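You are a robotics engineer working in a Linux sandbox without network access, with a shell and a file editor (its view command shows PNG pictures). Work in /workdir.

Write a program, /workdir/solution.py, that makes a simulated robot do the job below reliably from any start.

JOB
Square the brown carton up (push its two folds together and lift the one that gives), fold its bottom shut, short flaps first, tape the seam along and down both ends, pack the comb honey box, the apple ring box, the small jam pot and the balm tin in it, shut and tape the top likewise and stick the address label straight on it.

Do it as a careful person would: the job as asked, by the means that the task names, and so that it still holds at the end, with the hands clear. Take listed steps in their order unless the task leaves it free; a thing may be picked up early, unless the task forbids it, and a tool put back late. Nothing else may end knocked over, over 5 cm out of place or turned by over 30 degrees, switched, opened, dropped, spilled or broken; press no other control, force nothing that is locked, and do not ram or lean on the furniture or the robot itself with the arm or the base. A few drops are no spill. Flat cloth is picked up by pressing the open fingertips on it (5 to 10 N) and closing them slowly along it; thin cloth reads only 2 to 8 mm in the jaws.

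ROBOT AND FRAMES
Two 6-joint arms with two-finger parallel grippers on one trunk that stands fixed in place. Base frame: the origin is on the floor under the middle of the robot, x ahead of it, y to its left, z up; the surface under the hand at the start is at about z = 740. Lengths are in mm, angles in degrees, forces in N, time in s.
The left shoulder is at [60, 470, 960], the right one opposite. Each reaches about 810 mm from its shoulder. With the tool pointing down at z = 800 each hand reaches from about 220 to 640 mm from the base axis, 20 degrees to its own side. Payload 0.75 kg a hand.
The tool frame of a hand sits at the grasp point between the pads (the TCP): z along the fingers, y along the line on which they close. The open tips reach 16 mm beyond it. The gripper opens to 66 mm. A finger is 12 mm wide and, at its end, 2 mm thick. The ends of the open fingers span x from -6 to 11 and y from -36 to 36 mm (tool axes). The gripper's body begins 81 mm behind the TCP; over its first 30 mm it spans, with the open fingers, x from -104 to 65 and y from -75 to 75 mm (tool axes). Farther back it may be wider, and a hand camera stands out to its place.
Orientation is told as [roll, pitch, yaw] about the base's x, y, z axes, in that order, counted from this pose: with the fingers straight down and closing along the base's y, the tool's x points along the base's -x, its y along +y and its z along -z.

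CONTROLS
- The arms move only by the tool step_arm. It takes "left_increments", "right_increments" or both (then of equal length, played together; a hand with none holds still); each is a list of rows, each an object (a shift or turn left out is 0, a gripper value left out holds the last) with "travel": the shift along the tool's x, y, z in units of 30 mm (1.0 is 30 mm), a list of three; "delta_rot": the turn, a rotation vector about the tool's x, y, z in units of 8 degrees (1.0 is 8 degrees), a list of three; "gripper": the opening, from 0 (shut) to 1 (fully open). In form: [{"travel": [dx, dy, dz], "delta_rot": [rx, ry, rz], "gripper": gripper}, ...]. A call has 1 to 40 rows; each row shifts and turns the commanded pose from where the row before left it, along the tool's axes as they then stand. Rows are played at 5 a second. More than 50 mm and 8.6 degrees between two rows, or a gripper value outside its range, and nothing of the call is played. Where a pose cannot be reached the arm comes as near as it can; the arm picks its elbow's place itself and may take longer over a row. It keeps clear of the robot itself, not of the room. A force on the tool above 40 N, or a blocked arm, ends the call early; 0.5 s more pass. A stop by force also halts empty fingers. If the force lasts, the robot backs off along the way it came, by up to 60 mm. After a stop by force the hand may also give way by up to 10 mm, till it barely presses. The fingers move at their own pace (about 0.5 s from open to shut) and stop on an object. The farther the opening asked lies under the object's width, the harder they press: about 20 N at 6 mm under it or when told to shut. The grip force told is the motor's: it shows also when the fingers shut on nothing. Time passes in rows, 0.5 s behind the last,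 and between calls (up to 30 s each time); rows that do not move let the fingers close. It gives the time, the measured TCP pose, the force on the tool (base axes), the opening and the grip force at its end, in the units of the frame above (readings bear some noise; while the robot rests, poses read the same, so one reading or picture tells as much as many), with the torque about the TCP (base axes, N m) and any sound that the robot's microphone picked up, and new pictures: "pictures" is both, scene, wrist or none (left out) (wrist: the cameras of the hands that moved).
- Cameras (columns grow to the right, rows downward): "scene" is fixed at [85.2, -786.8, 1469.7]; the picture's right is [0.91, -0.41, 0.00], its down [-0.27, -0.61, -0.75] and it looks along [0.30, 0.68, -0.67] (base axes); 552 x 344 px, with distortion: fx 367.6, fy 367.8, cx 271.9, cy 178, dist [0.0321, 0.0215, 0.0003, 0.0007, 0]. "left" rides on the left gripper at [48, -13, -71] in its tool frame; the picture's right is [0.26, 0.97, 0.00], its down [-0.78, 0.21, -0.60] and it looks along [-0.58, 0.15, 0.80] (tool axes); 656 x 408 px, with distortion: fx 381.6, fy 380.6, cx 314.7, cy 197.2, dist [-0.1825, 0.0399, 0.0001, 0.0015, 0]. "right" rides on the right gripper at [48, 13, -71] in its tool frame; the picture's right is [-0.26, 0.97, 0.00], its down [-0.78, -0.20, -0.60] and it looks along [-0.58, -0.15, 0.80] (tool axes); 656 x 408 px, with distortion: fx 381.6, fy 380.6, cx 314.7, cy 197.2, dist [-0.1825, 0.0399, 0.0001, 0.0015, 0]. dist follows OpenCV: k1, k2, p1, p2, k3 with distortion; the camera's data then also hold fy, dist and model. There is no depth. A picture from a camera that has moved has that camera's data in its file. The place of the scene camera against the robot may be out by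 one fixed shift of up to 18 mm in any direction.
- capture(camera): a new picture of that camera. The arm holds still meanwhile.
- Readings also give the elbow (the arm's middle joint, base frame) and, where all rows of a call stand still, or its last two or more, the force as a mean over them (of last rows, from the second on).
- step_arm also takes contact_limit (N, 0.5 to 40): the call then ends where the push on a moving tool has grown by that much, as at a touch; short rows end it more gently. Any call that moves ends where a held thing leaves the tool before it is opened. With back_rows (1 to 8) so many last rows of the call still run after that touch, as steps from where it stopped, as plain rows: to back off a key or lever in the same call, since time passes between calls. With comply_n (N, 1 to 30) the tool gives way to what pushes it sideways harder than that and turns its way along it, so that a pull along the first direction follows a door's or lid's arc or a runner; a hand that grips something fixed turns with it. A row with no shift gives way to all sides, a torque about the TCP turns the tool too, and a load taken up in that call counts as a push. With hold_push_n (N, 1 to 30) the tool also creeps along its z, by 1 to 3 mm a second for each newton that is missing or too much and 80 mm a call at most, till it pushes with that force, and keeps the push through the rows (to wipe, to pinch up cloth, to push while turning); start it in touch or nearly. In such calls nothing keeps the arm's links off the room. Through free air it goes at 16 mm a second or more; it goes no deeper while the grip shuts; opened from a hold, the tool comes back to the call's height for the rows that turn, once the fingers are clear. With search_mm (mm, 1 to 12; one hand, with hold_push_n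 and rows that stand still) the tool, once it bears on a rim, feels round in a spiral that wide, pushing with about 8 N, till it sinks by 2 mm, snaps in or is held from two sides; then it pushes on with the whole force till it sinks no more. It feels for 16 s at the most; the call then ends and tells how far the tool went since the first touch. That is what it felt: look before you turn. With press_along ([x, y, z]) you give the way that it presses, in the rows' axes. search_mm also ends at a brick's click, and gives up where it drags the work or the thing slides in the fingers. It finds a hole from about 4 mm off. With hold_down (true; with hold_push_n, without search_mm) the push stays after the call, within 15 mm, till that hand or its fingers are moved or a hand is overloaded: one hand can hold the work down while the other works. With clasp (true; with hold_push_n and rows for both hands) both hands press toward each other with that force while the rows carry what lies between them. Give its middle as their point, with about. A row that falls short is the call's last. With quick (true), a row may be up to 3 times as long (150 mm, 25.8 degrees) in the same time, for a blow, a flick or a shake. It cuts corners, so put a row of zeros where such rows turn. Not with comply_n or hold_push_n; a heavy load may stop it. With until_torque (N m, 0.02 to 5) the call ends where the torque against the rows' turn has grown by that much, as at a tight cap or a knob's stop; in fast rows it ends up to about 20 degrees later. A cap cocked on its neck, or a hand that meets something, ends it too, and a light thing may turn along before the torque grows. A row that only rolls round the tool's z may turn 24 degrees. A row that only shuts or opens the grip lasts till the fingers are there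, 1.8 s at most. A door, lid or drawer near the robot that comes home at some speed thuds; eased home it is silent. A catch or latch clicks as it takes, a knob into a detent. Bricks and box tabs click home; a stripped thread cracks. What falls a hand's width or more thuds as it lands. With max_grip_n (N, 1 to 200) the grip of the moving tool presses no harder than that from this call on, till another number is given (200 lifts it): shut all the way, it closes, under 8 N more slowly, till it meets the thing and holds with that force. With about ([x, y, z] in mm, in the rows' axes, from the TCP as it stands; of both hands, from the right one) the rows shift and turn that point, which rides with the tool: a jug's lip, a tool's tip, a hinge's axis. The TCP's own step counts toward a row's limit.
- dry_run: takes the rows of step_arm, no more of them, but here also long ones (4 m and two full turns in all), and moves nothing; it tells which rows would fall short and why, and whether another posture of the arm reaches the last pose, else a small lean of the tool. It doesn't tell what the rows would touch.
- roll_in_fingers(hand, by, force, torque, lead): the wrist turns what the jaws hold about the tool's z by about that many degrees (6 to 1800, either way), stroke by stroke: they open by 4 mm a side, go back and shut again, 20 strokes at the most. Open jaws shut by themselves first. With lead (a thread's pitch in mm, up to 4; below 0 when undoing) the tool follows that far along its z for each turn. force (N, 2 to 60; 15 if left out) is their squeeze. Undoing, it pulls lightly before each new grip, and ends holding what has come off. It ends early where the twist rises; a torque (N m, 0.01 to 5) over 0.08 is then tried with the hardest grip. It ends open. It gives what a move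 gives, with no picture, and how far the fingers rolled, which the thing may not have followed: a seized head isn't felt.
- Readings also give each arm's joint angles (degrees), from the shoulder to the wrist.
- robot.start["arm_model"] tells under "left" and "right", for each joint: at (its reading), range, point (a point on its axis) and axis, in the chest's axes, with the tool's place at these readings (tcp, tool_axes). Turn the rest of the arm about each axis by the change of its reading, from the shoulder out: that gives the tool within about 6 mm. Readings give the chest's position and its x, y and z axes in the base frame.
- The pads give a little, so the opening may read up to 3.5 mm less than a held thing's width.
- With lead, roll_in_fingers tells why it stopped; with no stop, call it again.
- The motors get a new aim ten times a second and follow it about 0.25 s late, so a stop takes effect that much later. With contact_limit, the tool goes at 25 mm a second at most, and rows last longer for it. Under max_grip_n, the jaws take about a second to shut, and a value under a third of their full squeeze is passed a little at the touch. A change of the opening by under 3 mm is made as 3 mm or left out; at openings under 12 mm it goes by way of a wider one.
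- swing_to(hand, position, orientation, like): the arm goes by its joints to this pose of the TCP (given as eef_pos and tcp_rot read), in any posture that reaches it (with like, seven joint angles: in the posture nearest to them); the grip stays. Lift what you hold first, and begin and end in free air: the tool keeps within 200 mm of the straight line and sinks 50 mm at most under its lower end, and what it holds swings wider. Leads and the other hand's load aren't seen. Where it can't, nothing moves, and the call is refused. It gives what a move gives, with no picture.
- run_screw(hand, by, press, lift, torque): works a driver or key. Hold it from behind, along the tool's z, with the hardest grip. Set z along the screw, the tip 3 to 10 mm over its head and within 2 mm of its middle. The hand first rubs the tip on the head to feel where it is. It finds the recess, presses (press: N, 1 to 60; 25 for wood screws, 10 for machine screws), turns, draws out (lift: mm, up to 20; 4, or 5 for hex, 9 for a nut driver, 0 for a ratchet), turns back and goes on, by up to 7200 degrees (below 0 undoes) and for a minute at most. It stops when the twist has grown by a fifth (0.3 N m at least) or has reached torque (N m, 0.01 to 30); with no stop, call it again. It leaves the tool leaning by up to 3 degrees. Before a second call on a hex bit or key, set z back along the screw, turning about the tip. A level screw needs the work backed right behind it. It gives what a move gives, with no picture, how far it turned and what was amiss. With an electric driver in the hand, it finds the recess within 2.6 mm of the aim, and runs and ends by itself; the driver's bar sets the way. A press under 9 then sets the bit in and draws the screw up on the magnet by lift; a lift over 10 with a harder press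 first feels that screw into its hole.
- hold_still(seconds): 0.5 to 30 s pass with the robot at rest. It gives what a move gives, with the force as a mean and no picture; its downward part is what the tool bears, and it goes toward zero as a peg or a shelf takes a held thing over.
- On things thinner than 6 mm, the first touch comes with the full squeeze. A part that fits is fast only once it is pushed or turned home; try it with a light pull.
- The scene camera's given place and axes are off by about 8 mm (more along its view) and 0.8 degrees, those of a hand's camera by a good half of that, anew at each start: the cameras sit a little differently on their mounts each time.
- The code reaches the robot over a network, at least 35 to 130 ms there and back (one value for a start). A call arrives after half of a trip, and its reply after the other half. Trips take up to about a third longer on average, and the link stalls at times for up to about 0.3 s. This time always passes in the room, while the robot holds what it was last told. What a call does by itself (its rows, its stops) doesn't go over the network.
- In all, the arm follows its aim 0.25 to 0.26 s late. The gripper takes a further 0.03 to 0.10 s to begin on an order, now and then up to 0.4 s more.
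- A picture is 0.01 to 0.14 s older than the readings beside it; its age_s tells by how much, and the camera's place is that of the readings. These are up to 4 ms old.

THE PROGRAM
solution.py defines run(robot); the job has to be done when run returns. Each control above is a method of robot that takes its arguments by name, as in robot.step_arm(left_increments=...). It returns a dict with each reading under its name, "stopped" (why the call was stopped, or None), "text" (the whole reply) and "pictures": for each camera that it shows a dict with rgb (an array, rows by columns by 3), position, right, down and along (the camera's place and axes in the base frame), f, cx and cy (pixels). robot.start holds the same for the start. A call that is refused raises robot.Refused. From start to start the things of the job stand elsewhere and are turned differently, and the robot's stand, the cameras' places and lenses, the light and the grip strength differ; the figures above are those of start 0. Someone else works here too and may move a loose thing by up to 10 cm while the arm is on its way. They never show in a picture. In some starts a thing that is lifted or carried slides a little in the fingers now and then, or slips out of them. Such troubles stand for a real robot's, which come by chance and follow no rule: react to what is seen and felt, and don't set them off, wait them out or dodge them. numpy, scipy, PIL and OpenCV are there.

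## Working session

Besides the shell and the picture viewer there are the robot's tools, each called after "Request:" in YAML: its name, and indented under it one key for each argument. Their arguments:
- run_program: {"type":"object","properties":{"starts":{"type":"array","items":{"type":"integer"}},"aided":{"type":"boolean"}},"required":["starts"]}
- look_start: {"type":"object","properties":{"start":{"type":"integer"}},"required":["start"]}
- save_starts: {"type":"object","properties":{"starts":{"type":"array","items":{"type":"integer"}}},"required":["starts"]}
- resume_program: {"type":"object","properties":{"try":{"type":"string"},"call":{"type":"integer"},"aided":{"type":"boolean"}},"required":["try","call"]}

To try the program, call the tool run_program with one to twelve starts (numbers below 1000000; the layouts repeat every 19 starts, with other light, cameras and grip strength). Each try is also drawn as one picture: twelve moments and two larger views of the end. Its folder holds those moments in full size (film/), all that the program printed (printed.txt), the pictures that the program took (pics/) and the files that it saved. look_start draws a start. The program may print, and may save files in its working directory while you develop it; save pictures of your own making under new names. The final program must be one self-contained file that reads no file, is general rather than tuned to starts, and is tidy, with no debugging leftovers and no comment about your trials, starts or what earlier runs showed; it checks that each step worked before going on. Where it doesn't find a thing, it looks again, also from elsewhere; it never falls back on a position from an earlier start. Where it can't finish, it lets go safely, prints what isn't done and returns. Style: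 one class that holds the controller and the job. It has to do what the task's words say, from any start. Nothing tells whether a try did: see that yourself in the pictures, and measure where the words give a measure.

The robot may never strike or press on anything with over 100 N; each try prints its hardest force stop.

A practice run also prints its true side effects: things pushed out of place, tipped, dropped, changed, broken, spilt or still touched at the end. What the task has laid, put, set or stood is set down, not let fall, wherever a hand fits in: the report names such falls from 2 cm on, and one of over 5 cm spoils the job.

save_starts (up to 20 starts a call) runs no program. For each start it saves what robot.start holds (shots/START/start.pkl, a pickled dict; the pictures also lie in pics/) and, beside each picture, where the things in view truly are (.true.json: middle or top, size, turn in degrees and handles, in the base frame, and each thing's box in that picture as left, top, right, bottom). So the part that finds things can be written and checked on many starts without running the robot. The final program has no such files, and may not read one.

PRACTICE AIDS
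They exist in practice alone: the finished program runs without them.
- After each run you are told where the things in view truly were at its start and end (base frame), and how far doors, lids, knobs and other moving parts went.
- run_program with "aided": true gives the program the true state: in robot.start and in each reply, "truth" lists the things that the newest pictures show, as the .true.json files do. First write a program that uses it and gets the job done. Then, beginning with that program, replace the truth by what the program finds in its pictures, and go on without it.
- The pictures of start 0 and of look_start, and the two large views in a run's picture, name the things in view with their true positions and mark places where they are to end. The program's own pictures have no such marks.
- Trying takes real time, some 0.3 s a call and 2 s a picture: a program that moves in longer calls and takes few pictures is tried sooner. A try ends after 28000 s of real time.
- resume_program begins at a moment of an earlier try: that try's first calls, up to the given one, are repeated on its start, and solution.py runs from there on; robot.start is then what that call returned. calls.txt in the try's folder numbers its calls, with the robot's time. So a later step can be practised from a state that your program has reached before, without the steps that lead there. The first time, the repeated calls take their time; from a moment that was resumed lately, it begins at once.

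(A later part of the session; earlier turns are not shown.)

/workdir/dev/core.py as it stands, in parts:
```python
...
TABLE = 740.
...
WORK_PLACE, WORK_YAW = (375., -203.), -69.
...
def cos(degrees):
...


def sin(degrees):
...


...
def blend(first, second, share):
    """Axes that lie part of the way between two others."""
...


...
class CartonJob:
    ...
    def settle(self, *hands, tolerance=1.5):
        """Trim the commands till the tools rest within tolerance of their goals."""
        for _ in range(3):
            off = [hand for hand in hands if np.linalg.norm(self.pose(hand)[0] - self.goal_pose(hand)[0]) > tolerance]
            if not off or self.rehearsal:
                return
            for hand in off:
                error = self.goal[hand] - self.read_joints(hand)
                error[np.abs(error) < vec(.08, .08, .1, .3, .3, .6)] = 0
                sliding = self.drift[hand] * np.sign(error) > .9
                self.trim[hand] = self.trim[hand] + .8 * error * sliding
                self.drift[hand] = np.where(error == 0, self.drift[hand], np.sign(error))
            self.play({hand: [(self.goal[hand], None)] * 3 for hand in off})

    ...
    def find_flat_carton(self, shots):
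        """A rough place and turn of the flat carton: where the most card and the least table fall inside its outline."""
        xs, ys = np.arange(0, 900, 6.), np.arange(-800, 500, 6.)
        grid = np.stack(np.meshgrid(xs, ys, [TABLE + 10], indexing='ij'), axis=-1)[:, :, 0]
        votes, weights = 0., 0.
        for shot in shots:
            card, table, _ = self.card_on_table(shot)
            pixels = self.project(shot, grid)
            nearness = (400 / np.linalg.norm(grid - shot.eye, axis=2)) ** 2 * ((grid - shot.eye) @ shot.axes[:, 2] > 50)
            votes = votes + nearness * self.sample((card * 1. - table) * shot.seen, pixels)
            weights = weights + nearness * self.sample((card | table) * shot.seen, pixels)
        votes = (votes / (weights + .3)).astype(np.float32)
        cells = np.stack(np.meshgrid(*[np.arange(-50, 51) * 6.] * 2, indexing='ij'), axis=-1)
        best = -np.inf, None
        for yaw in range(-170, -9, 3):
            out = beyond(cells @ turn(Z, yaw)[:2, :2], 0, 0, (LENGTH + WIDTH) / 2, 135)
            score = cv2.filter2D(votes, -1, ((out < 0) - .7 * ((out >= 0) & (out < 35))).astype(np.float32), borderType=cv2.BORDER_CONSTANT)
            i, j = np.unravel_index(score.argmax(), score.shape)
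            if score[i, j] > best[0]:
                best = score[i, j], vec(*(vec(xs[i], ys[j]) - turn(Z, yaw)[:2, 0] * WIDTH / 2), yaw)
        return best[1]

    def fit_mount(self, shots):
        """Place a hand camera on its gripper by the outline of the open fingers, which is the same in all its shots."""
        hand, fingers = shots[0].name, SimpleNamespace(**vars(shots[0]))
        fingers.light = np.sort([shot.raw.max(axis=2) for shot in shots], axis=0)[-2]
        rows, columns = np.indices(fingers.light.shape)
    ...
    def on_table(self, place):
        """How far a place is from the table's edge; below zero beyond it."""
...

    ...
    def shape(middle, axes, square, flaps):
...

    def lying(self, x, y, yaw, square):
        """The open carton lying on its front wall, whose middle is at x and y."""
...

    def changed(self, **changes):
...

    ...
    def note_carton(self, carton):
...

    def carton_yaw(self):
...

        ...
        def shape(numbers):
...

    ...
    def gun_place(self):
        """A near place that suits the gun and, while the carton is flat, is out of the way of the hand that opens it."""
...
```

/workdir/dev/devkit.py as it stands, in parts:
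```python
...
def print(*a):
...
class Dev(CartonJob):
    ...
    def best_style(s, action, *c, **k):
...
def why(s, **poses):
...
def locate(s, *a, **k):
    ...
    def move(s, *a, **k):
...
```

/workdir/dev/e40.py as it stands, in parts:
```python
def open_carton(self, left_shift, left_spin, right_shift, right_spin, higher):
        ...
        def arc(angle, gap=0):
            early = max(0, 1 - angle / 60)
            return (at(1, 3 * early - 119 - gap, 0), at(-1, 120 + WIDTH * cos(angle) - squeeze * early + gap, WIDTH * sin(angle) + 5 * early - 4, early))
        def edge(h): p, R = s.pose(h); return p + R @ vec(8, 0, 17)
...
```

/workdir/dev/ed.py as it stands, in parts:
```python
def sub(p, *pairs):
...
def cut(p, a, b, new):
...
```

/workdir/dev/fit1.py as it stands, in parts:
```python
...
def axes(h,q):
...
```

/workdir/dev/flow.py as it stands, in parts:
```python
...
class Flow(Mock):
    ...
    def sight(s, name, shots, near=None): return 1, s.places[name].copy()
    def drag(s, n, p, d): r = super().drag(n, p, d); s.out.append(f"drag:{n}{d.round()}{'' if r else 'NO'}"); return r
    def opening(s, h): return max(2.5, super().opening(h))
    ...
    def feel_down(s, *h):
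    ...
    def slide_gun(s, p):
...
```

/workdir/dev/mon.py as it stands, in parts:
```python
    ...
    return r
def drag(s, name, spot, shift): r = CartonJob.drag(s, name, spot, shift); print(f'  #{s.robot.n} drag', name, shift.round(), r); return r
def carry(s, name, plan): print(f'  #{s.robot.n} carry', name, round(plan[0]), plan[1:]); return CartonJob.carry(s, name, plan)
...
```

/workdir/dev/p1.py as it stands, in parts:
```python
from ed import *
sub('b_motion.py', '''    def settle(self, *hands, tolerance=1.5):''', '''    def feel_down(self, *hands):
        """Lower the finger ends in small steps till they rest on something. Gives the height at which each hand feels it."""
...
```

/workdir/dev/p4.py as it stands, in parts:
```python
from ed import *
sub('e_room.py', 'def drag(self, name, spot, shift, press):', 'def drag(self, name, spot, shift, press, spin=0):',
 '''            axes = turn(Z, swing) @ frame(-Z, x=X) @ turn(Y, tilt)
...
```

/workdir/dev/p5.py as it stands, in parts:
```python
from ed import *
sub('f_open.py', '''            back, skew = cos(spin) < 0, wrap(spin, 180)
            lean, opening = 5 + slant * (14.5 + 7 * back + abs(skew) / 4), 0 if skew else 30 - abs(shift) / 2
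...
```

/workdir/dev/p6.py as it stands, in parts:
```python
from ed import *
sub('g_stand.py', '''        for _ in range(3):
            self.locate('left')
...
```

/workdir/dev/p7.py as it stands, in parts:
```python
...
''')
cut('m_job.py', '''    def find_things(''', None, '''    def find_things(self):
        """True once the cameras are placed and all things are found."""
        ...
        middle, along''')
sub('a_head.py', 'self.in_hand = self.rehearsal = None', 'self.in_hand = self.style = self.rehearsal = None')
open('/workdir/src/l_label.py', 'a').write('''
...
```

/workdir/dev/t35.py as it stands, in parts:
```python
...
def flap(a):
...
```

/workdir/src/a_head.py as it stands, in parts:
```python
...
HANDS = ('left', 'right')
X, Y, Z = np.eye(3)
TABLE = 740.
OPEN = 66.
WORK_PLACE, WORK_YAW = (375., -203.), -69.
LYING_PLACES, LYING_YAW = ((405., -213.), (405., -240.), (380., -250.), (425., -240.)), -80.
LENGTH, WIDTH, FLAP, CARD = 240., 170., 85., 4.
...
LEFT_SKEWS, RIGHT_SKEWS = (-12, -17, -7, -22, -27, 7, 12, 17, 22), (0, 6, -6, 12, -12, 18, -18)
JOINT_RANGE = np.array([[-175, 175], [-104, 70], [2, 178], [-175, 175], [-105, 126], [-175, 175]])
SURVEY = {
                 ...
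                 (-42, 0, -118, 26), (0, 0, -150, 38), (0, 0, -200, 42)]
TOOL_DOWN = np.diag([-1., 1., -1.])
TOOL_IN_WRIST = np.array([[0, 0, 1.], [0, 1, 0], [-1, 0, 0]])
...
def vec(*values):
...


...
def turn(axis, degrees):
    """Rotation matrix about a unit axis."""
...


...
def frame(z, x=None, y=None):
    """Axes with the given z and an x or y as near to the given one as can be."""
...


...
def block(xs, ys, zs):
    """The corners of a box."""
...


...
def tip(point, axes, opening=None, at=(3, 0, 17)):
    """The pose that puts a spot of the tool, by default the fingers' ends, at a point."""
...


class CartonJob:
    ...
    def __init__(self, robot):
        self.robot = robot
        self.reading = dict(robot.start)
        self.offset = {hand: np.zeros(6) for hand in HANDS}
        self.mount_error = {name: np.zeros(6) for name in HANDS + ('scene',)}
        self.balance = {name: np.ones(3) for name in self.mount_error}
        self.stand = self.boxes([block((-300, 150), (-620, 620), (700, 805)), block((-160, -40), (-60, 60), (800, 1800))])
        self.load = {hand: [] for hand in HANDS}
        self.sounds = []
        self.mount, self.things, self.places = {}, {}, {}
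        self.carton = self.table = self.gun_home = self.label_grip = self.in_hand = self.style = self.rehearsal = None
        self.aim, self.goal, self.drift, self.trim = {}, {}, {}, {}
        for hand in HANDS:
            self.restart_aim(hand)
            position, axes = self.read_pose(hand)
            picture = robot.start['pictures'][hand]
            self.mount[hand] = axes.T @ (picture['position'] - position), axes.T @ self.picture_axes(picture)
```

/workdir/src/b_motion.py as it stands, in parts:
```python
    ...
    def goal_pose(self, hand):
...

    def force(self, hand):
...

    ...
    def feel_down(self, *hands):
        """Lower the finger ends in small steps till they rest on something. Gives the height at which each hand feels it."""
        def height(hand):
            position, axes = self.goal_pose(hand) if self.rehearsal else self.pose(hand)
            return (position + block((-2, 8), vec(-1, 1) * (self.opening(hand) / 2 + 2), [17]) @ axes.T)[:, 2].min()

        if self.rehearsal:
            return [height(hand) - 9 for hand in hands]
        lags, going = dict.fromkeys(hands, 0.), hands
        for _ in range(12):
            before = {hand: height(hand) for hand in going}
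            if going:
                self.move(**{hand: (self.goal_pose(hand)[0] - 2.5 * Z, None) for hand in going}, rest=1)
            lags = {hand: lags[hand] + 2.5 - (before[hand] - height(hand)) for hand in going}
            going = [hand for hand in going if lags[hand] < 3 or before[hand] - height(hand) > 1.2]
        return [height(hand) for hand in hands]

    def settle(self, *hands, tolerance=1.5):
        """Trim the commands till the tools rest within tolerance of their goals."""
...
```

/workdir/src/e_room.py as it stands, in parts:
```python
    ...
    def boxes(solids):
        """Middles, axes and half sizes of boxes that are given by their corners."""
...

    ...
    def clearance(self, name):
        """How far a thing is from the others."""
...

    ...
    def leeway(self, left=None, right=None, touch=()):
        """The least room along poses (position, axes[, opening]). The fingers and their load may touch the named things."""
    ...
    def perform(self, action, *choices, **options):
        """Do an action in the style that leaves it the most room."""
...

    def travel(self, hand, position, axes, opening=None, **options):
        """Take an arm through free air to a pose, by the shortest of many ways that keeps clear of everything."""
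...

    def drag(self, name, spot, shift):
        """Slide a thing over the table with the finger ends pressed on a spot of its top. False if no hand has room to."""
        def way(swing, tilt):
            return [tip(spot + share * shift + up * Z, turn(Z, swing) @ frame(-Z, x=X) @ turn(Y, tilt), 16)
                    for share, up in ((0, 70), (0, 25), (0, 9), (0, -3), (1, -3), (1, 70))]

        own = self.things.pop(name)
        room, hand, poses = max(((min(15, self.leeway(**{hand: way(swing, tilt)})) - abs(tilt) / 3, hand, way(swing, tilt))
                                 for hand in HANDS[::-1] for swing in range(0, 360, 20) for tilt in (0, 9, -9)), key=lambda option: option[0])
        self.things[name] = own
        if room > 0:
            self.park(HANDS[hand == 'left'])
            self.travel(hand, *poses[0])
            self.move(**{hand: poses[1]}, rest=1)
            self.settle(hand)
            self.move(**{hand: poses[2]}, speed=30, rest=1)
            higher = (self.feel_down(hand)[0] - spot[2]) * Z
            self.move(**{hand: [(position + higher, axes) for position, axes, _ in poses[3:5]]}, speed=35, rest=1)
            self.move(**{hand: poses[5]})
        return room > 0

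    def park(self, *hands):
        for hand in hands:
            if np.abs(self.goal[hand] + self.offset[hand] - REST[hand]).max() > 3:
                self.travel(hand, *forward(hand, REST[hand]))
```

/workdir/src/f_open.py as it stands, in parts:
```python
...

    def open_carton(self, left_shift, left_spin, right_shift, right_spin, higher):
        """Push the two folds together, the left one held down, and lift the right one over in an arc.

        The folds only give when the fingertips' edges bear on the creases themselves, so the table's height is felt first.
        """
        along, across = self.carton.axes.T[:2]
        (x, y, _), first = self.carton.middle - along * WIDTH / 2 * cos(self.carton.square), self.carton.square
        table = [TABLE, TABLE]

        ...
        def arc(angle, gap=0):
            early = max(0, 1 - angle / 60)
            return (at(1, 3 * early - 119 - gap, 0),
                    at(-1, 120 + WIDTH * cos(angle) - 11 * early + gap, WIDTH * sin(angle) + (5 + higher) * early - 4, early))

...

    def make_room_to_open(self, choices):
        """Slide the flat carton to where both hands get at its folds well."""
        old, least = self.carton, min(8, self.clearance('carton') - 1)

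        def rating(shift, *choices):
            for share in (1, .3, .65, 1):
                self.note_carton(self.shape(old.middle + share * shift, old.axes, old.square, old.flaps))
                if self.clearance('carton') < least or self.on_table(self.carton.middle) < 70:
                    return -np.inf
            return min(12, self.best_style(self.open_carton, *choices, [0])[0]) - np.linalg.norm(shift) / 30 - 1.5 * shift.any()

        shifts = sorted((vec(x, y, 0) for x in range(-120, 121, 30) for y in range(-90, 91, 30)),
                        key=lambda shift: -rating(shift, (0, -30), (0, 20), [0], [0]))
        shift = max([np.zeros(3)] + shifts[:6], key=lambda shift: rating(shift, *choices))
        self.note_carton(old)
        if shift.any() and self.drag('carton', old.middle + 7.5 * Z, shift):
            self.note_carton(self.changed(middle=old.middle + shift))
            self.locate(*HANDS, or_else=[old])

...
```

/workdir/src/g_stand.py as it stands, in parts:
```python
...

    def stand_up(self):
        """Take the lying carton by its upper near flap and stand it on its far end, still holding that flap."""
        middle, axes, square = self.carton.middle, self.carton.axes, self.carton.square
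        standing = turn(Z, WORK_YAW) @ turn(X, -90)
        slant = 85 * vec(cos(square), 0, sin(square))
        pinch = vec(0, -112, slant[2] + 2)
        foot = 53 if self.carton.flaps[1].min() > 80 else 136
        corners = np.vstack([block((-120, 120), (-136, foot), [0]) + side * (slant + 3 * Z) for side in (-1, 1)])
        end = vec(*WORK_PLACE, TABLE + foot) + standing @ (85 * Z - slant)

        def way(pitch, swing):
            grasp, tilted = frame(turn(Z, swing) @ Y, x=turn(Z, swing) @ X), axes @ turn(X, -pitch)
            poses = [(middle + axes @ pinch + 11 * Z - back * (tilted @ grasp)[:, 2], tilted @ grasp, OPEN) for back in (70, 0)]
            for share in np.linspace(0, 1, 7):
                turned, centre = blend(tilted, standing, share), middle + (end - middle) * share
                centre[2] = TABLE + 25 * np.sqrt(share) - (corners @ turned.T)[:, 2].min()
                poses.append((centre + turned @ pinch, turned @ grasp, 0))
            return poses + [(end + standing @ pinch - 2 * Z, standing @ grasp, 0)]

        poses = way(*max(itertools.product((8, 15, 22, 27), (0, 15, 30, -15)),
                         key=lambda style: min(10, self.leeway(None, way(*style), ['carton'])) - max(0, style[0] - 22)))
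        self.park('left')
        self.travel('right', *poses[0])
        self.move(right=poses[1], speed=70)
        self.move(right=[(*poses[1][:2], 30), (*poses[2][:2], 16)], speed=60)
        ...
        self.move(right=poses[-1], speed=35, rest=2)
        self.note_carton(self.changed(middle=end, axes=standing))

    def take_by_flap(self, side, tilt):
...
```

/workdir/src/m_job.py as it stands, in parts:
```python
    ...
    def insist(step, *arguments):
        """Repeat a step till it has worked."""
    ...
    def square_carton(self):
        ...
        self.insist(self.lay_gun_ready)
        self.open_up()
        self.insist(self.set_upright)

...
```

View /workdir/v/m.png

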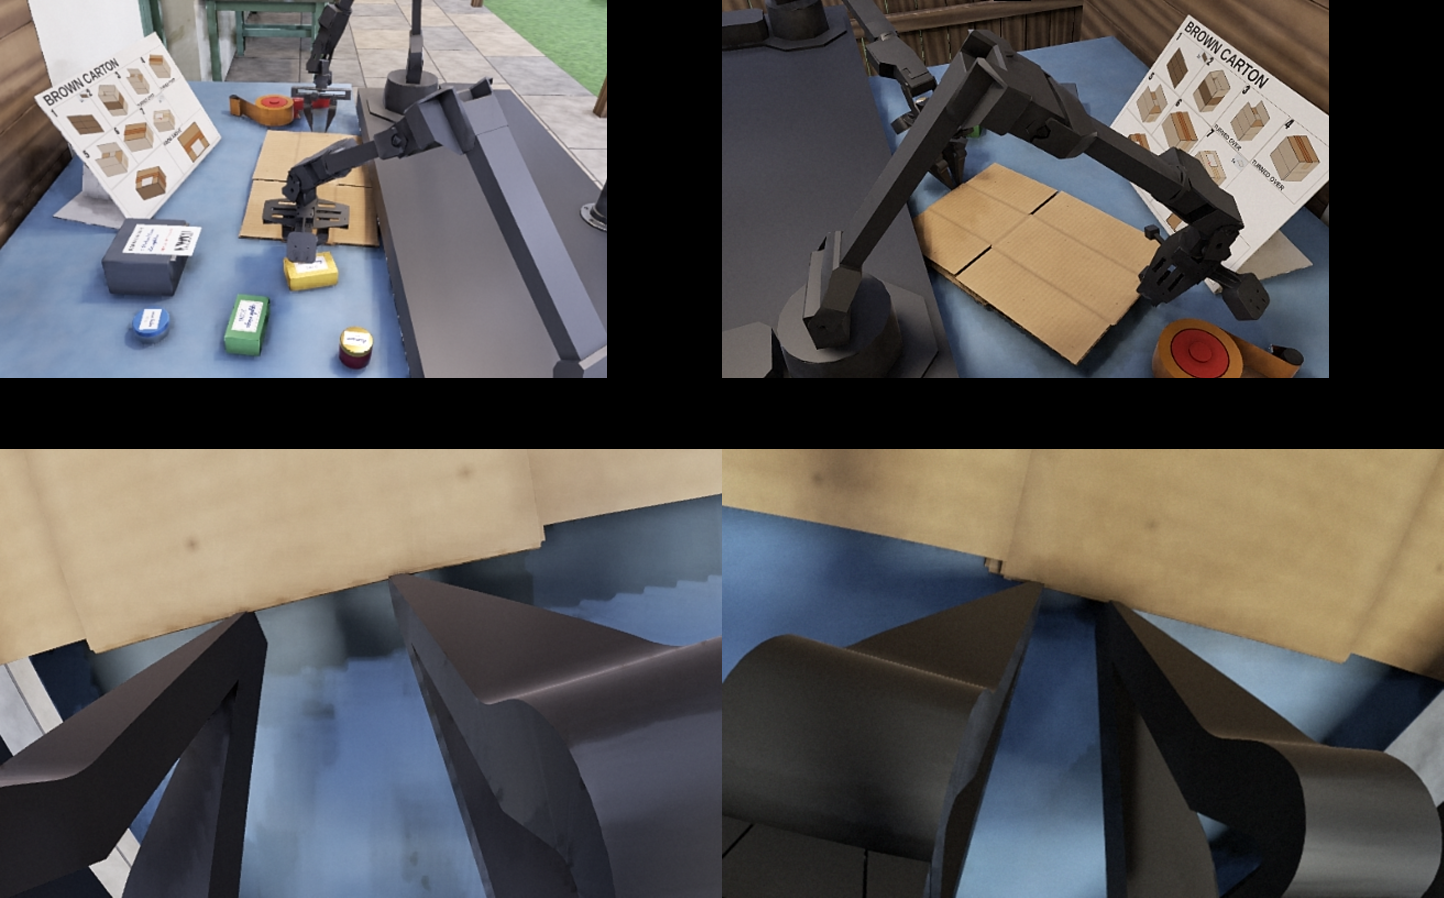

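```bash
cd /workdir/dev; cat mock.py; sed -n 40,80p flow.py; cat t65.py; cat t64.py; cat ed.py
```

```text
from lib import *
import traceback
class Mock(CartonJob):
    """records joint tracks, no robot"""
    def __init__(s):
        s.load = {h: [] for h in HANDS}; s.stand = s.boxes([block((-300, 150), (-620, 620), (700, 805)), block((-160, -40), (-60, 60), (800, 1800))]); s.in_hand = GUN_GRIP
        s.offset = {h: np.zeros(6) for h in HANDS}; s.goal = {h: vec(*REST[h]) for h in HANDS}; s.reading = {h + '_grip_width': 66 for h in HANDS}; s.things = {}; s.rec = []; s.tag = ''; s.jump = True; s.rehearsal = None; s.goods = {}
    def read_joints(s, h): return s.goal[h]
    def settle(s, *a, **k): pass
    def mark(s, n): pass
    def travel(s, h, p, R, opening=None, **k):
        if not s.jump: return super().travel(h, p, R, opening, **k)
        q = inverse(h, p, R)
        if joint_margin(q) < 0: raise RuntimeError(f'{h} cannot reach {p.round()}')
        return s.play({h: [(q, opening)]})
    def play(s, tracks, **k):
        if s.rehearsal: return s.rehearse_rows(tracks)
        line = next((f.name for f in traceback.extract_stack()[::-1] if f.name not in ('play', 'move', 'move_both', 'travel', 'shift', 'grip', 'move_joints', 'roll')), 0)
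        for step in zip(*tracks.values()):
            for h, (q, o) in zip(tracks, step):
                s.goal[h] = q
                if o is not None: s.reading[h + '_grip_width'] = o
            s.rec.append((line, dict(s.goal), {h: s.opening(h) for h in HANDS}, list(tracks), {h: list(s.load[h]) for h in HANDS}, dict(s.things)))
        return True
    def worst(s, every=2):
        W = {}; keep = s.load
        for line, Q, O, moved, load, things in s.rec[::every]:
            s.load = load; B = {h: s.arm_balls(h, Q[h], O[h]) for h in HANDS}; a, b = B.values()
            v = {'apart': (np.linalg.norm(a[:, None, :3] - b[None, :, :3], axis=2) - a[:, 3:] - b[:, 3]).min() - 20}
            for h in moved:
                q = Q[h]; c = h[0]; v.update({c + 'lim': joint_margin(q) - 3, c + 'q3': q[2] - 22, c + 'q5': q[4] - 10, c + 'stand': s.gap(B[h], s.stand) - 38, c + 'table': (B[h][8:21, 2] - B[h][8:21, 3]).min() - TABLE - 5})
                for n, so in things.items():
                    if n != 'carton': v[c + n[:9]] = s.gap(B[h], s.boxes(so))
            for k, x in v.items():
                if k not in W or x < W[k][0]: W[k] = (x, line)
        s.load = keep; s.rec = []
        return ' '.join(f'{k}={x:.0f}@{l}' for k, (x, l) in sorted(W.items(), key=lambda i: i[1][0]) if x < 15)
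    def attempt(s, f, *a):
        try: f(*a); return s.worst()
        except RuntimeError as e:
            s.rec = []; return 'FAIL ' + str(e) + ' @' + str([f.lineno for f in traceback.extract_tb(e.__traceback__)][1:3])
def standing(c, yaw, dz, flaps=0):
    s = Mock(); s.note_carton(s.shape(vec(*c, dz - 51), turn(Z, yaw) @ turn(X, -90), 90, [[flaps] * 4, [0 if dz > 900 else 90] * 4])); return s
from lay import layouts
LAY = layouts()
def furnish(s, k, skip=()):
    for n, t in LAY[k].items():
        if n in ('comb honey box', 'apple ring box', 'small jam pot', 'balm tin', 'label feeder', 'red tape gun', 'address label', 'leaflet') and n not in skip:
            h = vec(*t['size']) / 2 + .5; s.things[n] = [vec(*t['centre']) + block(*[(-a, a) for a in h]) @ turn(Z, t['yaw']).T]
            if n == 'leaflet': s.things[n] = [vec(*t['centre']) + block((-210, 210), (-20, 0), (-160, 165)) @ (turn(Z, t['yaw']) @ turn(X, -33)).T]
            if n == 'red tape gun': del s.things[n]; s.things['tape gun'] = [vec(*t['centre']) + b @ turn(Z, t['yaw']).T for b in (block((-17, 93), (-48, 63), (-29, 31)), block((93, 154), (-63, 5), (-29, 29)), block((-154, -17), (-30, -4), (-29, 20)))]
    return s
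def why(s, h, p):
    q = inverse(h, *p[:2])
    if q is None: return 'far'
    b = s.arm_balls(h, q, p[2] if len(p) > 2 and p[2] is not None else 66)
    v = dict(lim=joint_margin(q) - 3, q3=q[2] - 22, q5=q[4] - 10, stand=s.gap(b, s.stand) - 38, table=(b[8:21, 2] - b[8:21, 3]).min() - TABLE - 5)
    for k, so in s.things.items():
        g = [s.gap(x[None], s.boxes(so)) for x in b]; v[f'{k[:9]}#{np.argmin(g)}'] = min(g)
    return ' '.join(f'{k}={x:.0f}' for k, x in sorted(v.items(), key=lambda i: i[1]) if x < 15)
def handpts(pose, n=9):
    """surface samples of the true finger shape and the body"""
    p, R, o = pose; P = []
    for z in np.linspace(17, -66, 28):
        t = min(17 - z, 62); x0, x1 = -2 - .356 * t, 8 + .204 * t; y0, y1 = .095 * t, 1.8 + .425 * t
        P += [(x, sd * (o / 2 + y), z) for x in np.linspace(x0, x1, 4) for y in (y0, y1) for sd in (-1, 1)]
    for b in (((-27, 27), (-76, 76), (-66, -100)), ((-104, 65), (-32, 32), (-70, -140))): P += list(block(*[np.linspace(*r, n) for r in b]))
    return np.c_[p + np.array(P) @ R.T, np.zeros(len(P))]
    def grip(s, h, o, **k): return super().grip(h, 22 if o == 0 and sys._getframe(1).f_code.co_name == 'grip_gun' else o, **k)
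    def best_style(s, action, *c, **k):
        r = super().best_style(action, *c, **k)
        if r[0] < 3 and sys._getframe(1).f_code.co_name == 'perform': s.out.append(f'{action.__name__}={r[0]:.0f}')
        return r
def one(k):
    cv2.setNumThreads(1); s = Flow(k); t = time.process_time()
    for n in ['square_carton', 'shut_and_tape_bottom', 'turn_carton_over', 'pack_goods', 'shut_and_tape_top', 'put_gun_back', 'label_carton'][:int(os.environ.get('N', 7))]:
        try: getattr(s, n)()
        except RuntimeError as e: s.out.append(f'FAIL {n} {e} {[f.name for f in traceback.extract_tb(e.__traceback__)][2:5]}'); break
        w = ' '.join(x for x in s.worst().split() if int(x.split('=')[-1].split('@')[0]) < -1) if False else s.worst2()
        if w: s.out.append(f'[{n}: {w}]')
    return f'{k}: ' + ' '.join(s.out) + f' {time.process_time() - t:.0f}s'
def worst2(s):
    import re
    return ' '.join(f'{a.strip()}={b}@{c}' for a, b, c in re.findall(r'([^=]+)=(-?\d+)@(\S+)', s.worst()) if int(b) < -4 * ('apart' in a) and not any(x in c for x in ('pick', 'take_', '_gun', 'set_down', 'drag', 'still')))
Flow.worst2 = worst2
if __name__ == '__main__':
    for o in Pool(2).imap(one, [int(a) for a in sys.argv[1:]] or range(19)): print(o, flush=True)
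from flow import *
def one(k):
    cv2.setNumThreads(1); s = Flow(k); s.insist(s.lay_gun_ready); t = time.process_time(); s.open_up(); o = f'{k}: {s.out} {time.process_time() - t:.0f}s'; c = s.carton; x, y, _ = c.middle - c.axes[:, 0] * 85 * cos(c.square); yaw = s.carton_yaw(); o += f' {x:.0f} {y:.0f} y{yaw:.0f}'
    for sq in (48, 55, 65):
        s.note_carton(s.lying(x, y, yaw, sq)); res = []
        def lw(l, r, touch): v = CartonJob.leeway(s, l, r, touch); res.append(v); return v
        s.leeway = lw
        def stop(*a): raise KeyError
        s.park = stop
        try: s.stand_up()
        except KeyError: pass
        o += f' sq{sq} ' + str(np.reshape(res, (4, 4)).max(1).round().astype(int))
    return o
for o in Pool(2).imap(one, range(19)): print(o, flush=True)
from flow import *
shifts, spins = (0, 15, -15, 30, -30), (0, 20, -20, 35, -35)
def one(k):
    cv2.setNumThreads(1); s = Flow(k); s.insist(s.lay_gun_ready); old = s.carton; least = min(8, s.clearance('carton') - 1)
    def full(): return CartonJob.best_style(s, s.open_carton, shifts, spins[:3], shifts, spins[:3], [0])
    def moved(x, y, spin): return s.shape(old.middle + (x, y, 0), turn(Z, spin) @ old.axes, old.square, old.flaps)
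    def rating(change):
        for share in (1, .3, .65, 1):
            s.note_carton(moved(*share * vec(*change)))
            if s.clearance('carton') < least or s.on_table(s.carton.middle) < 70: return -np.inf
        return min(14, max(s.rehearse(s.open_carton, (*style, 0, 0, 0), ['carton'])[1] for style in ((0, 0), (-30, 20)))) - np.hypot(*change[:2]) / 30 - abs(change[2]) / 15
    r0 = full(); o = f'{k}: {old.middle[:2].round()} y{s.carton_yaw():.0f} clear{least:.0f} now {r0[0]:.0f} {r0[1]}'
    if r0[0] < 9:
        cr = -85 - s.carton_yaw()
        for sp in (0, cr / 2, cr):
            c = max(itertools.product(range(-120, 121, 20), range(-120, 121, 20), [sp]), key=rating); v = rating(c); r = full(); o += f' | {np.round(c)} {v:.0f} {r[0]:.0f} {r[1][:4]}'
    return o
for o in Pool(2).imap(one, range(19)): print(o, flush=True)
def sub(p, *pairs):
    p = '/workdir/src/' + p; s = open(p).read()
    for a, b in zip(pairs[::2], pairs[1::2]):
        assert a in s, (p, a); s = s.replace(a, b)
    open(p, 'w').write(s)
def cut(p, a, b, new):
    p = '/workdir/src/' + p; s = open(p).read(); i = s.index(a); j = s.index(b, i + 1) if b else len(s)
    open(p, 'w').write(s[:i] + new + s[j:])
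```

```bash
cd /workdir/dev; cat > x.py <<'E'
from ed import *
sub('a_head.py', "TABLE = 740.\nOPEN = 66.\n", "TABLE, OPEN, STAND_EDGE = 740., 66., 172.\n",
"""        self.stand = self.boxes([block((-300, 150), (-620, 620), (700, 805)), block((-160, -40), (-60, 60), (800, 1800))])
""", """        self.stand = self.boxes([block(*part) for part in STAND])
""", "TOOL_DOWN = ", """STAND = [((-300, 150), (-620, 620), (700, 805)), ((-160, -40), (-60, 60), (800, 1800)),
         ((15, 105), (425, 515), (800, 990)), ((15, 105), (-515, -425), (800, 990))]
TOOL_DOWN = """)
cut('b_motion.py', "        lags, going = dict", "\n    def settle", """        lags, free, going = dict.fromkeys(hands, 0.), {}, hands
        for _ in range(12):
            before = {hand: height(hand) for hand in going}
            if going:
                self.move(**{hand: (self.goal_pose(hand)[0] - 2.5 * Z, None) for hand in going}, rest=1)
            lags = {hand: lags[hand] + 2.5 - (before[hand] - height(hand)) for hand in going}
            going = [hand for hand in going if (lags[hand] < 3 or before[hand] - height(hand) > 1.2)
                     and self.force(hand)[2] < free.setdefault(hand, self.force(hand)[2]) + 11]
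        return [height(hand) for hand in hands]
""")
cut('e_room.py', "    def drag(", "\n    def park", '''    def drag(self, name, spot, shift, spin=0):
        """Slide a thing over the table with the finger ends pressed on a spot of its top. False if no hand has room to."""
        def way(swing, tilt):
            return [tip(spot + share * shift + up * Z, turn(Z, swing + share * spin) @ frame(-Z, x=X) @ turn(Y, tilt), 30 if spin else 16)
                    for share, up in ((0, 70), (0, 25), (0, 9), (0, -3), (1, -3), (1, 70))]

        own = self.things.pop(name)
        room, hand, poses = max(((min(15, self.leeway(**{hand: way(swing, tilt)})) - abs(tilt) / 3, hand, way(swing, tilt))
                                 for hand in HANDS[::-1] for swing in range(0, 360, 20) for tilt in (0, 9, -9)), key=lambda option: option[0])
        self.things[name] = own
        if room > 0:
            self.park(HANDS[hand == 'left'])
            self.travel(hand, *poses[0])
            self.move(**{hand: poses[1]}, rest=1)
            self.settle(hand)
            self.move(**{hand: poses[2]}, speed=30, rest=1)
            higher = (self.feel_down(hand)[0] - spot[2]) * Z
            self.move(**{hand: [(position + higher, axes) for position, axes, _ in poses[3:5]]}, speed=35, spin=10, rest=1)
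            self.move(**{hand: poses[5]})
        return room > 0
''')
cut('f_open.py', "    def make_room_to_open", None, '''    def opening_room(self, choices):
        """The least room to open the flat carton where it lies and to stand it up. Its flaps must not reach under the robot's stand."""
        flat = self.carton
        room = np.array(self.things['carton'])[..., 0].min() - STAND_EDGE - 4
        room = min(room, self.best_style(self.open_carton, *choices, [0])[0])
        self.note_carton(self.lying(*(flat.middle + (40 - WIDTH / 2) * flat.axes[:, 0])[:2], self.carton_yaw(), 60))
        room = min(room, self.plan_stand_up()[0] + 4)
        self.note_carton(flat)
        return room

    def make_room_to_open(self):
        """Slide the flat carton to where it opens more freely; dragged by an end, it trails after the hand. False if that doesn't help."""
        old, least = self.carton, min(8, self.clearance('carton') - 1)

        def slide(out, shift, share=1.):
            spot, spin = old.middle + out * old.axes[:, 0], np.sign(out) * np.degrees(shift @ old.axes[:, 1] / 300)
            turned = turn(Z, share * spin)
            self.note_carton(self.shape(spot + share * shift + turned @ (old.middle - spot), turned @ old.axes, old.square, old.flaps))
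            return spot + 7.5 * Z, shift, spin

        def rating(way, choices):
            for share in (1, .3, .65, 1):
                slide(*way, share)
                if self.clearance('carton') < least or self.on_table(self.carton.middle) < 70:
                    return -np.inf
            return min(12, self.opening_room(choices)) - np.linalg.norm(way[1]) / 30 - 1.5 * way[1].any()

        ways = [(out, vec(x, y, 0)) for out in (0, -160, 160) for x in range(-60, 121, 15) for y in range(-90, 91, 30)]
        ways = [(0, np.zeros(3))] + sorted(ways, key=lambda way: -rating(way, ((0, -30), (0, 20), [0], [0])))[:8]
        for way in itertools.takewhile(lambda way: way[1].any(), sorted(ways, key=lambda way: -rating(way, OPENING_STYLES))):
            moves, new = slide(*way), self.carton
            self.note_carton(old)
            if self.drag('carton', *moves):
                self.note_carton(new)
                self.locate(*HANDS, or_else=[old])
                return True
        self.note_carton(old)
        return False

    def open_up(self):
        """True once the carton stays well open."""
        def cramped(wanted):
            return self.carton.square < 10 and self.opening_room(OPENING_STYLES) < wanted

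        for _ in range(4):
            if not (cramped(6) and self.make_room_to_open()):
                old = self.places['tape gun']
                if not cramped(2) or self.slide_gun(self.gun_place()) and self.places['tape gun'] is old:
                    break
        self.perform(self.open_carton, *OPENING_STYLES)
        return self.carton.square > 45
''')
sub('f_open.py', "right_spin, higher):", "right_spin):", "(5 + higher) * early", "5 * early", "*choices, [0])", "*choices)")
sub('m_job.py', "        self.open_up()\n", "        self.insist(self.open_up)\n")
sub('a_head.py', "JOINT_RANGE = ", "OPENING_STYLES = ((0, 15, -15, 30, -30), (0, 20, -20, 35, -35)) * 2\nJOINT_RANGE = ")
sub('g_stand.py', '''    def stand_up(self):
        """Take the lying carton by its upper near flap and stand it on its far end, still holding that flap."""
''', '''    def plan_stand_up(self):
        """The roomiest way to stand the lying carton on its far end by its upper near flap: room, poses and the carton after it."""
''')
cut('g_stand.py', "        poses = way(*max(", "        self.park('left')", '''        best = -np.inf, None
        for pitch, swing in itertools.product((8, 15, 22, 27), (0, 15, 30, -15)):
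            if best[0] < 10:
                poses = way(pitch, swing)
                best = max(best, (self.leeway(None, poses, ['carton']) - max(0, pitch - 22), poses), key=lambda option: option[0])
        return *best, self.changed(middle=end, axes=standing)

    def stand_up(self):
        """Stand the lying carton up, and keep hold of its flap."""
        room, poses, standing = self.plan_stand_up()
        if room < -12:
            raise RuntimeError('there is no room to stand the carton up')
''')
sub('g_stand.py', "        self.note_carton(self.changed(middle=end, axes=standing))\n", "        self.note_carton(standing)\n")
E
python3 x.py; python3 mk.py; sed -i 's/s.boxes(\[block((-300, 150), (-620, 620), (700, 805)), block((-160, -40), (-60, 60), (800, 1800))\])/s.boxes([block(*part) for part in STAND])/' mock.py devkit.py
sed -i 's/def drag(s, n, p, d): r = super().drag(n, p, d); s.out.append(f"drag:{n}{d.round()}/def drag(s, n, p, d, *a): r = super().drag(n, p, d, *a); s.out.append(f"drag:{n}{d.round()}{np.round(a)}/' flow.py
sed -i "s/def drag(s, name, spot, shift): r = CartonJob.drag(s, name, spot, shift); print(f'  #{s.robot.n} drag', name, shift.round(), r)/def drag(s, name, spot, shift, spin=0): r = CartonJob.drag(s, name, spot, shift, spin); print(f'  #{s.robot.n} drag', name, spot.round(), shift.round(), round(spin), r, 'from', s.carton.middle[:2].round(), round(s.carton_yaw()))/" mon.py
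cat > t70.py <<'E'
from flow import *
s = Flow(0); s.things = {}
for yaw in (-60, -75, -90, -100):
    print('yaw', yaw, 'x=', list(range(290, 501, 30)))
    for y in range(-80, -381, -40):
        o = []
        for x in range(290, 501, 30):
            s.note_carton(s.lying(x, y, yaw, 60)); o.append(max(-99, s.plan_stand_up()[0]))
        print(y, np.round(o).astype(int))
E
python3 t70.py
```

```text
yaw -60 x= [290, 320, 350, 380, 410, 440, 470, 500]
-80 [18 18 15 16 15 13 11 17]
-120 [10 17 11 17 17 17 17 17]
-160 [16 17 11 13 13 14 16 17]
-200 [-9 -9 -2 -2 -2  1 10 15]
-240 [-49 -49 -36 -36 -36 -31 -13   3]
-280 [-80 -73 -73 -67 -53 -45 -23  -5]
-320 [-99 -99 -99 -99 -99 -99 -99 -99]
-360 [-99 -99 -99 -99 -99 -99 -99 -99]
yaw -75 x= [290, 320, 350, 380, 410, 440, 470, 500]
-80 [10 19 21 15 26 11 27 25]
-120 [13 19 21 15 25 11 25 22]
-160 [13 19 20 15 17 11 18 20]
-200 [11 11 11 13 17 17 17 11]
-240 [11 12 12 13 15 15 16 17]
-280 [-29 -28 -28 -21   0   3   7  13]
-320 [-68 -68 -68 -41 -38 -32 -26  -8]
-360 [-81 -84 -81 -81 -67 -53 -44 -21]
yaw -90 x= [290, 320, 350, 380, 410, 440, 470, 500]
-80 [11 11 20 21 19 26 15 27]
-120 [12 14 21 22 20 26 15 27]
-160 [13 14 21 22 20 26 15 27]
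-200 [13 14 21 22 20 26 15 27]
-240 [13 14 20 20 20 20 15 22]
-280 [13 14 17 17 17 12 13 14]
-320 [-18 -17  -4   1  10  17  17  17]
-360 [-58 -54 -39 -39 -21   3  11  13]
yaw -100 x= [290, 320, 350, 380, 410, 440, 470, 500]
-80 [-21   5  16  17  17  25  14  27]
-120 [10 11 19 20 17 26 14 27]
-160 [11 13 19 17 18 26 14 27]
-200 [13 13 20 21 18 26 14 27]
-240 [13 13 20 21 18 26 14 27]
-280 [13 13 20 21 18 25 14 27]
-320 [13 13 17 17 17 17 14 19]
-360 [-21 -20 -11   8  14  17  17  17]
```

```bash
cd /workdir/dev; cat > t71.py <<'E'
from flow import *
s = Flow(0); s.things = {}
def way(self, pitch, swing, off):
    middle, axes, square = self.carton.middle, self.carton.axes, self.carton.square
    standing = turn(Z, WORK_YAW) @ turn(X, -90)
    slant = 85 * vec(cos(square), 0, sin(square))
    pinch = vec(off, -112, slant[2] + 2)
    foot = 136
    corners = np.vstack([block((-120, 120), (-136, foot), [0]) + side * (slant + 3 * Z) for side in (-1, 1)])
    end = vec(*WORK_PLACE, TABLE + foot) + standing @ (85 * Z - slant)
    grasp, tilted = frame(turn(Z, swing) @ Y, x=turn(Z, swing) @ X), axes @ turn(X, -pitch)
    poses = [(middle + axes @ pinch + 11 * Z - back * (tilted @ grasp)[:, 2], tilted @ grasp, OPEN) for back in (58, 0)]
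    for share in np.linspace(0, 1, 7):
        turned, centre = blend(tilted, standing, share), middle + (end - middle) * share
        centre[2] = TABLE + 25 * np.sqrt(share) - (corners @ turned.T)[:, 2].min()
        poses.append((centre + turned @ pinch, turned @ grasp, 0))
    return poses + [(end + standing @ pinch - 2 * Z, standing @ grasp, 0)]
for x, y, yaw, sq in ((409, -276, -60, 74), (387, -269, -62, 74), (350, -240, -60, 60), (326, -330, -85, 60)):
    s.note_carton(s.lying(x, y, yaw, sq)); print(x, y, yaw)
    for off in (0, -35):
        for pitch in (8, 15, 22, 27):
            print(off, pitch, [round(max(-99, s.leeway(None, way(s, pitch, sw, off), ['carton']))) for sw in (-45, -30, -15, 0, 15, 30, 45)], '|', [why(s, 'right', p) for p in way(s, pitch, -30, off)[:2]], [why(s, 'right', p) for p in way(s, pitch, -30, off)[-1:]])
E
python3 t71.py
```

```text
409 -276 -60
0 8 [4, -6, -73, -99, -99, -99, -99] | ['stand=-6 lim=6', 'stand=-4 carton#6=10 lim=10'] ['']
0 15 [4, -4, -70, -99, -99, -99, -99] | ['stand=-4 lim=7', 'stand=-4 carton#6=8 lim=10'] ['']
0 22 [4, 2, -52, -99, -99, -99, -99] | ['stand=2 lim=9', 'stand=3 carton#6=7 lim=12'] ['']
0 27 [4, 10, -33, -99, -99, -99, -99] | ['stand=10 lim=12', 'carton#5=5 stand=10 lim=13'] ['']
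-35 8 [-99, -3, -43, -99, -99, -99, -99] | ['lim=12 stand=15', 'carton#6=10 lim=14'] ['lim=10 q3=11']
-35 15 [-99, -3, -40, -83, -99, -99, -99] | ['lim=13', 'carton#6=8 lim=14'] ['lim=10 q3=11']
-35 22 [-99, -3, -29, -99, -99, -99, -99] | ['lim=15', 'carton#6=7'] ['lim=10 q3=11']
-35 27 [-99, -3, -14, -99, -99, -99, -99] | ['', 'carton#5=5'] ['lim=10 q3=11']
387 -269 -62
0 8 [4, -2, -54, -99, -99, -99, -99] | ['stand=-2 lim=10', 'stand=9 carton#6=10 lim=11'] ['']
0 15 [4, 1, -51, -83, -99, -99, -99] | ['stand=1 lim=11', 'stand=8 carton#6=8 lim=11'] ['']
0 22 [4, 7, -39, -99, -99, -99, -99] | ['stand=7 lim=13', 'carton#6=7 stand=12 lim=13'] ['']
0 27 [4, 12, -26, -99, -99, -99, -99] | ['stand=12 lim=14', 'carton#5=5 lim=14'] ['']
-35 8 [-99, -3, -23, -86, -99, -99, -99] | ['', 'carton#6=10'] ['lim=10 q3=11']
-35 15 [-99, -3, -20, -83, -99, -99, -99] | ['', 'carton#6=8'] ['lim=10 q3=11']
-35 22 [-99, -3, -12, -53, -99, -99, -99] | ['', 'carton#6=7'] ['lim=10 q3=11']
-35 27 [-99, -3, 0, -38, -99, -99, -99] | ['', 'carton#5=5'] ['lim=10 q3=11']
350 -240 -60
0 8 [-99, -10, -53, -99, -99, -99, -99] | ['stand=-10 lim=12', 'stand=-1 carton#6=10 lim=11'] ['lim=14']
0 15 [-99, -7, -50, -99, -99, -99, -99] | ['stand=-7 lim=12', 'stand=8 carton#6=8 lim=11'] ['lim=14']
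0 22 [-99, -3, -45, -99, -99, -99, -99] | ['stand=-3 lim=13', 'carton#6=7 lim=12 stand=13'] ['lim=14']
0 27 [-99, 2, -33, -99, -99, -99, -99] | ['stand=2 lim=14', 'carton#5=5 lim=13'] ['lim=14']
-35 8 [-99, -99, -23, -85, -99, -99, -99] | ['stand=1', 'stand=-6 carton#6=10'] ['q3=-3 lim=3']
-35 15 [-99, -99, -20, -82, -99, -99, -99] | ['', 'stand=5 carton#6=8'] ['q3=-3 lim=3']
-35 22 [-99, -99, -15, -69, -99, -99, -99] | ['', 'carton#6=7'] ['q3=-3 lim=3']
-35 27 [-99, -99, -6, -48, -99, -99, -99] | ['', 'carton#5=5'] ['q3=-3 lim=3']
326 -330 -85
0 8 [-99, -18, -42, -76, -99, -99, -99] | ['stand=1', 'stand=-18 carton#6=10'] ['lim=14']
0 15 [-99, -17, -40, -76, -99, -99, -99] | ['stand=6', 'stand=-17 carton#6=8'] ['lim=14']
0 22 [-99, -15, -37, -75, -94, -99, -99] | ['stand=6', 'stand=-15 carton#6=7'] ['lim=14']
0 27 [-99, -14, -34, -75, -83, -99, -99] | ['stand=7', 'stand=-14 carton#5=5'] ['lim=14']
-35 8 [-99, -99, -10, -41, -78, -99, -99] | ['stand=1', 'stand=-6 carton#6=10'] ['q3=-3 lim=3']
-35 15 [-99, -99, -9, -41, -78, -99, -99] | ['', 'stand=5 carton#6=8'] ['q3=-3 lim=3']
-35 22 [-99, -99, -8, -40, -76, -99, -99] | ['', 'carton#6=7 stand=15'] ['q3=-3 lim=3']
-35 27 [-99, -99, -6, -40, -71, -99, -99] | ['', 'carton#5=5'] ['q3=-3 lim=3']
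```

```bash
cd /workdir/dev; cat > x.py <<'E'
from ed import *
cut('f_open.py', "        for _ in range(4):\n            if not (cramped", "        self.perform(self.open_carton", """        for _ in range(3):
            if cramped(6) and not self.make_room_to_open() and cramped(2):
                self.slide_gun(self.gun_place())
""")
sub('g_stand.py', "for back in (70, 0)]", "for back in (60, 0)]", "for pitch, swing in itertools.product((8, 15, 22, 27), (0, 15, 30, -15)):", "for swing, pitch in itertools.product((0, 15, -15, 30, -30, -38, -45), (8, 15, 22, 27)):")
E
python3 x.py; python3 mk.py; python3 t70.py | head -20; cat > t65.py <<'E'
from flow import *
def one(k):
    cv2.setNumThreads(1); s = Flow(k); s.insist(s.lay_gun_ready); t = time.process_time(); c = s.carton
    o = f'{k}: {(c.middle - c.axes[:, 0] * 85)[:2].round()} y{s.carton_yaw():.0f} minx{np.array(s.things["carton"])[..., 0].min():.0f} -> '
    def perform(a, *ch, **kw):
        c = s.carton; s.out.append(f'{(c.middle - c.axes[:, 0] * 85)[:2].round()} y{s.carton_yaw():.0f} minx{np.array(s.things["carton"])[..., 0].min():.0f} room {s.opening_room(OPENING_STYLES):.0f} open {s.best_style(a, *ch)[0]:.0f}')
    s.perform = perform; s.open_up()
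    return o + ' '.join(s.out) + f' {time.process_time() - t:.0f}s'
for o in Pool(2).imap(one, [int(a) for a in sys.argv[1:]] or range(19)): print(o, flush=True)
E
time python3 t65.py
```

```text
yaw -60 x= [290, 320, 350, 380, 410, 440, 470, 500]
-80 [18 19 15 17 15 13 11 17]
-120 [13 11 11 12 17 17 17 17]
-160 [16 17 11 13 14 15 17 17]
-200 [ 7  7  7  7  7  7 11 13]
-240 [1 1 1 7 7 7 7 9]
-280 [-33 -27 -22  -3   1   1   1   7]
-320 [-67 -67 -47 -33 -24 -21  -6   1]
-360 [-91 -78 -74 -68 -64 -55 -30  -3]
yaw -75 x= [290, 320, 350, 380, 410, 440, 470, 500]
-80 [13 19 21 15 24 14 27 25]
-120 [13 19 21 15 24 14 25 22]
-160 [13 19 20 15 17 14 20 20]
-200 [13 13 12 11 11 13 15 15]
-240 [11 12 12 13 15 11 17 17]
-280 [ 1  1  7  7  7  7  8 15]
-320 [-29 -23  -5   1   5   7   7   7]
-360 [-69 -45 -45 -29  -2   1   1   7]
yaw -90 x= [290, 320, 350, 380, 410, 440, 470, 500]
-80 [11 14 20 12 20 25 19 27]
0: [ 358. -195.] y-90 minx222 -> [ 358. -195.] y-90 minx222 room 12 open 12 6s
1: [ 384. -203.] y-56 minx206 -> slide[ 480 -635   15] [ 384. -203.] y-56 minx206 room 6 open 8 3s
2: [ 347. -190.] y-105 minx141 -> slide[ 380 -610   15] drag:carton[45.  0.  0.][8.] [ 357. -183.] y-97 minx189 room 13 open 13 19s
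3: [ 294. -265.] y-94 minx138 -> drag:carton[45. 30.  0.][0.] [ 339. -235.] y-94 minx183 room 7 open 8 17s
4: [353. -30.] y-80 minx199 -> slide[ 430 -610   15] [353. -30.] y-80 minx199 room 13 open 13 3s
5: [ 358. -145.] y-90 minx222 -> [ 358. -145.] y-90 minx222 room 15 open 15 4s
6: [ 360. -194.] y-96 minx195 -> [ 360. -194.] y-96 minx195 room 13 open 13 3s
7: [ 470. -139.] y-98 minx295 -> slide[ 480 -610   15] [ 470. -139.] y-98 minx295 room 7 open 7 3s
8: [ 375. -170.] y-70 minx207 -> slide[ 405 -635   15] [ 375. -170.] y-70 minx207 room 17 open 17 5s
9: [ 358. -145.] y-90 minx222 -> [ 358. -145.] y-90 minx222 room 15 open 15 4s
10: [ 446. -108.] y-95 minx286 -> slide[ 380 -635    5] [ 446. -108.] y-95 minx286 room 14 open 14 3s
11: [ 331. -119.] y-93 minx180 -> slide[ 380 -610   15] drag:carton[15.  0.  0.][0.] [ 346. -119.] y-93 minx195 room 14 open 14 22s
12: [ 303. -156.] y-94 minx147 -> slide[ 380 -610   15] drag:carton[45.  0.  0.][0.] [ 348. -156.] y-94 minx192 room 16 open 16 21s
13: [358. -45.] y-90 minx222 -> slide[ 380 -610   15] [358. -45.] y-90 minx222 room 19 open 19 3s
14: [ 321. -221.] y-62 minx146 -> slide[ 380 -660    5] drag:carton[45.  0.  0.][-8.] [ 357. -225.] y-70 minx189 room 11 open 11 26s
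15: [ 408. -195.] y-90 minx272 -> drag:carton[-30.   0.   0.][6.] [ 385. -195.] y-84 minx238 room 11 open 11 16s
16: [ 313. -171.] y-65 minx140 -> drag:carton[60. 30.  0.][-13.] [ 357. -146.] y-78 minx199 room 13 open 13 25s
17: [ 316. -241.] y-61 minx140 -> drag:carton[90. 60.  0.][-21.] [ 381. -190.] y-82 minx229 room 12 open 12 23s
18: [ 358. -195.] y-90 minx222 -> [ 358. -195.] y-90 minx222 room 8 open 8 4s/workdir/dev/core.py:137: RuntimeWarning: invalid value encountered in arccos
  lean = np.arctan2(out, wrist[2]) - np.arccos((upper ** 2 + span ** 2 - 300 ** 2) / (2 * upper * span))

real	1m46.920s
user	3m28.790s
sys	0m0.177s
```

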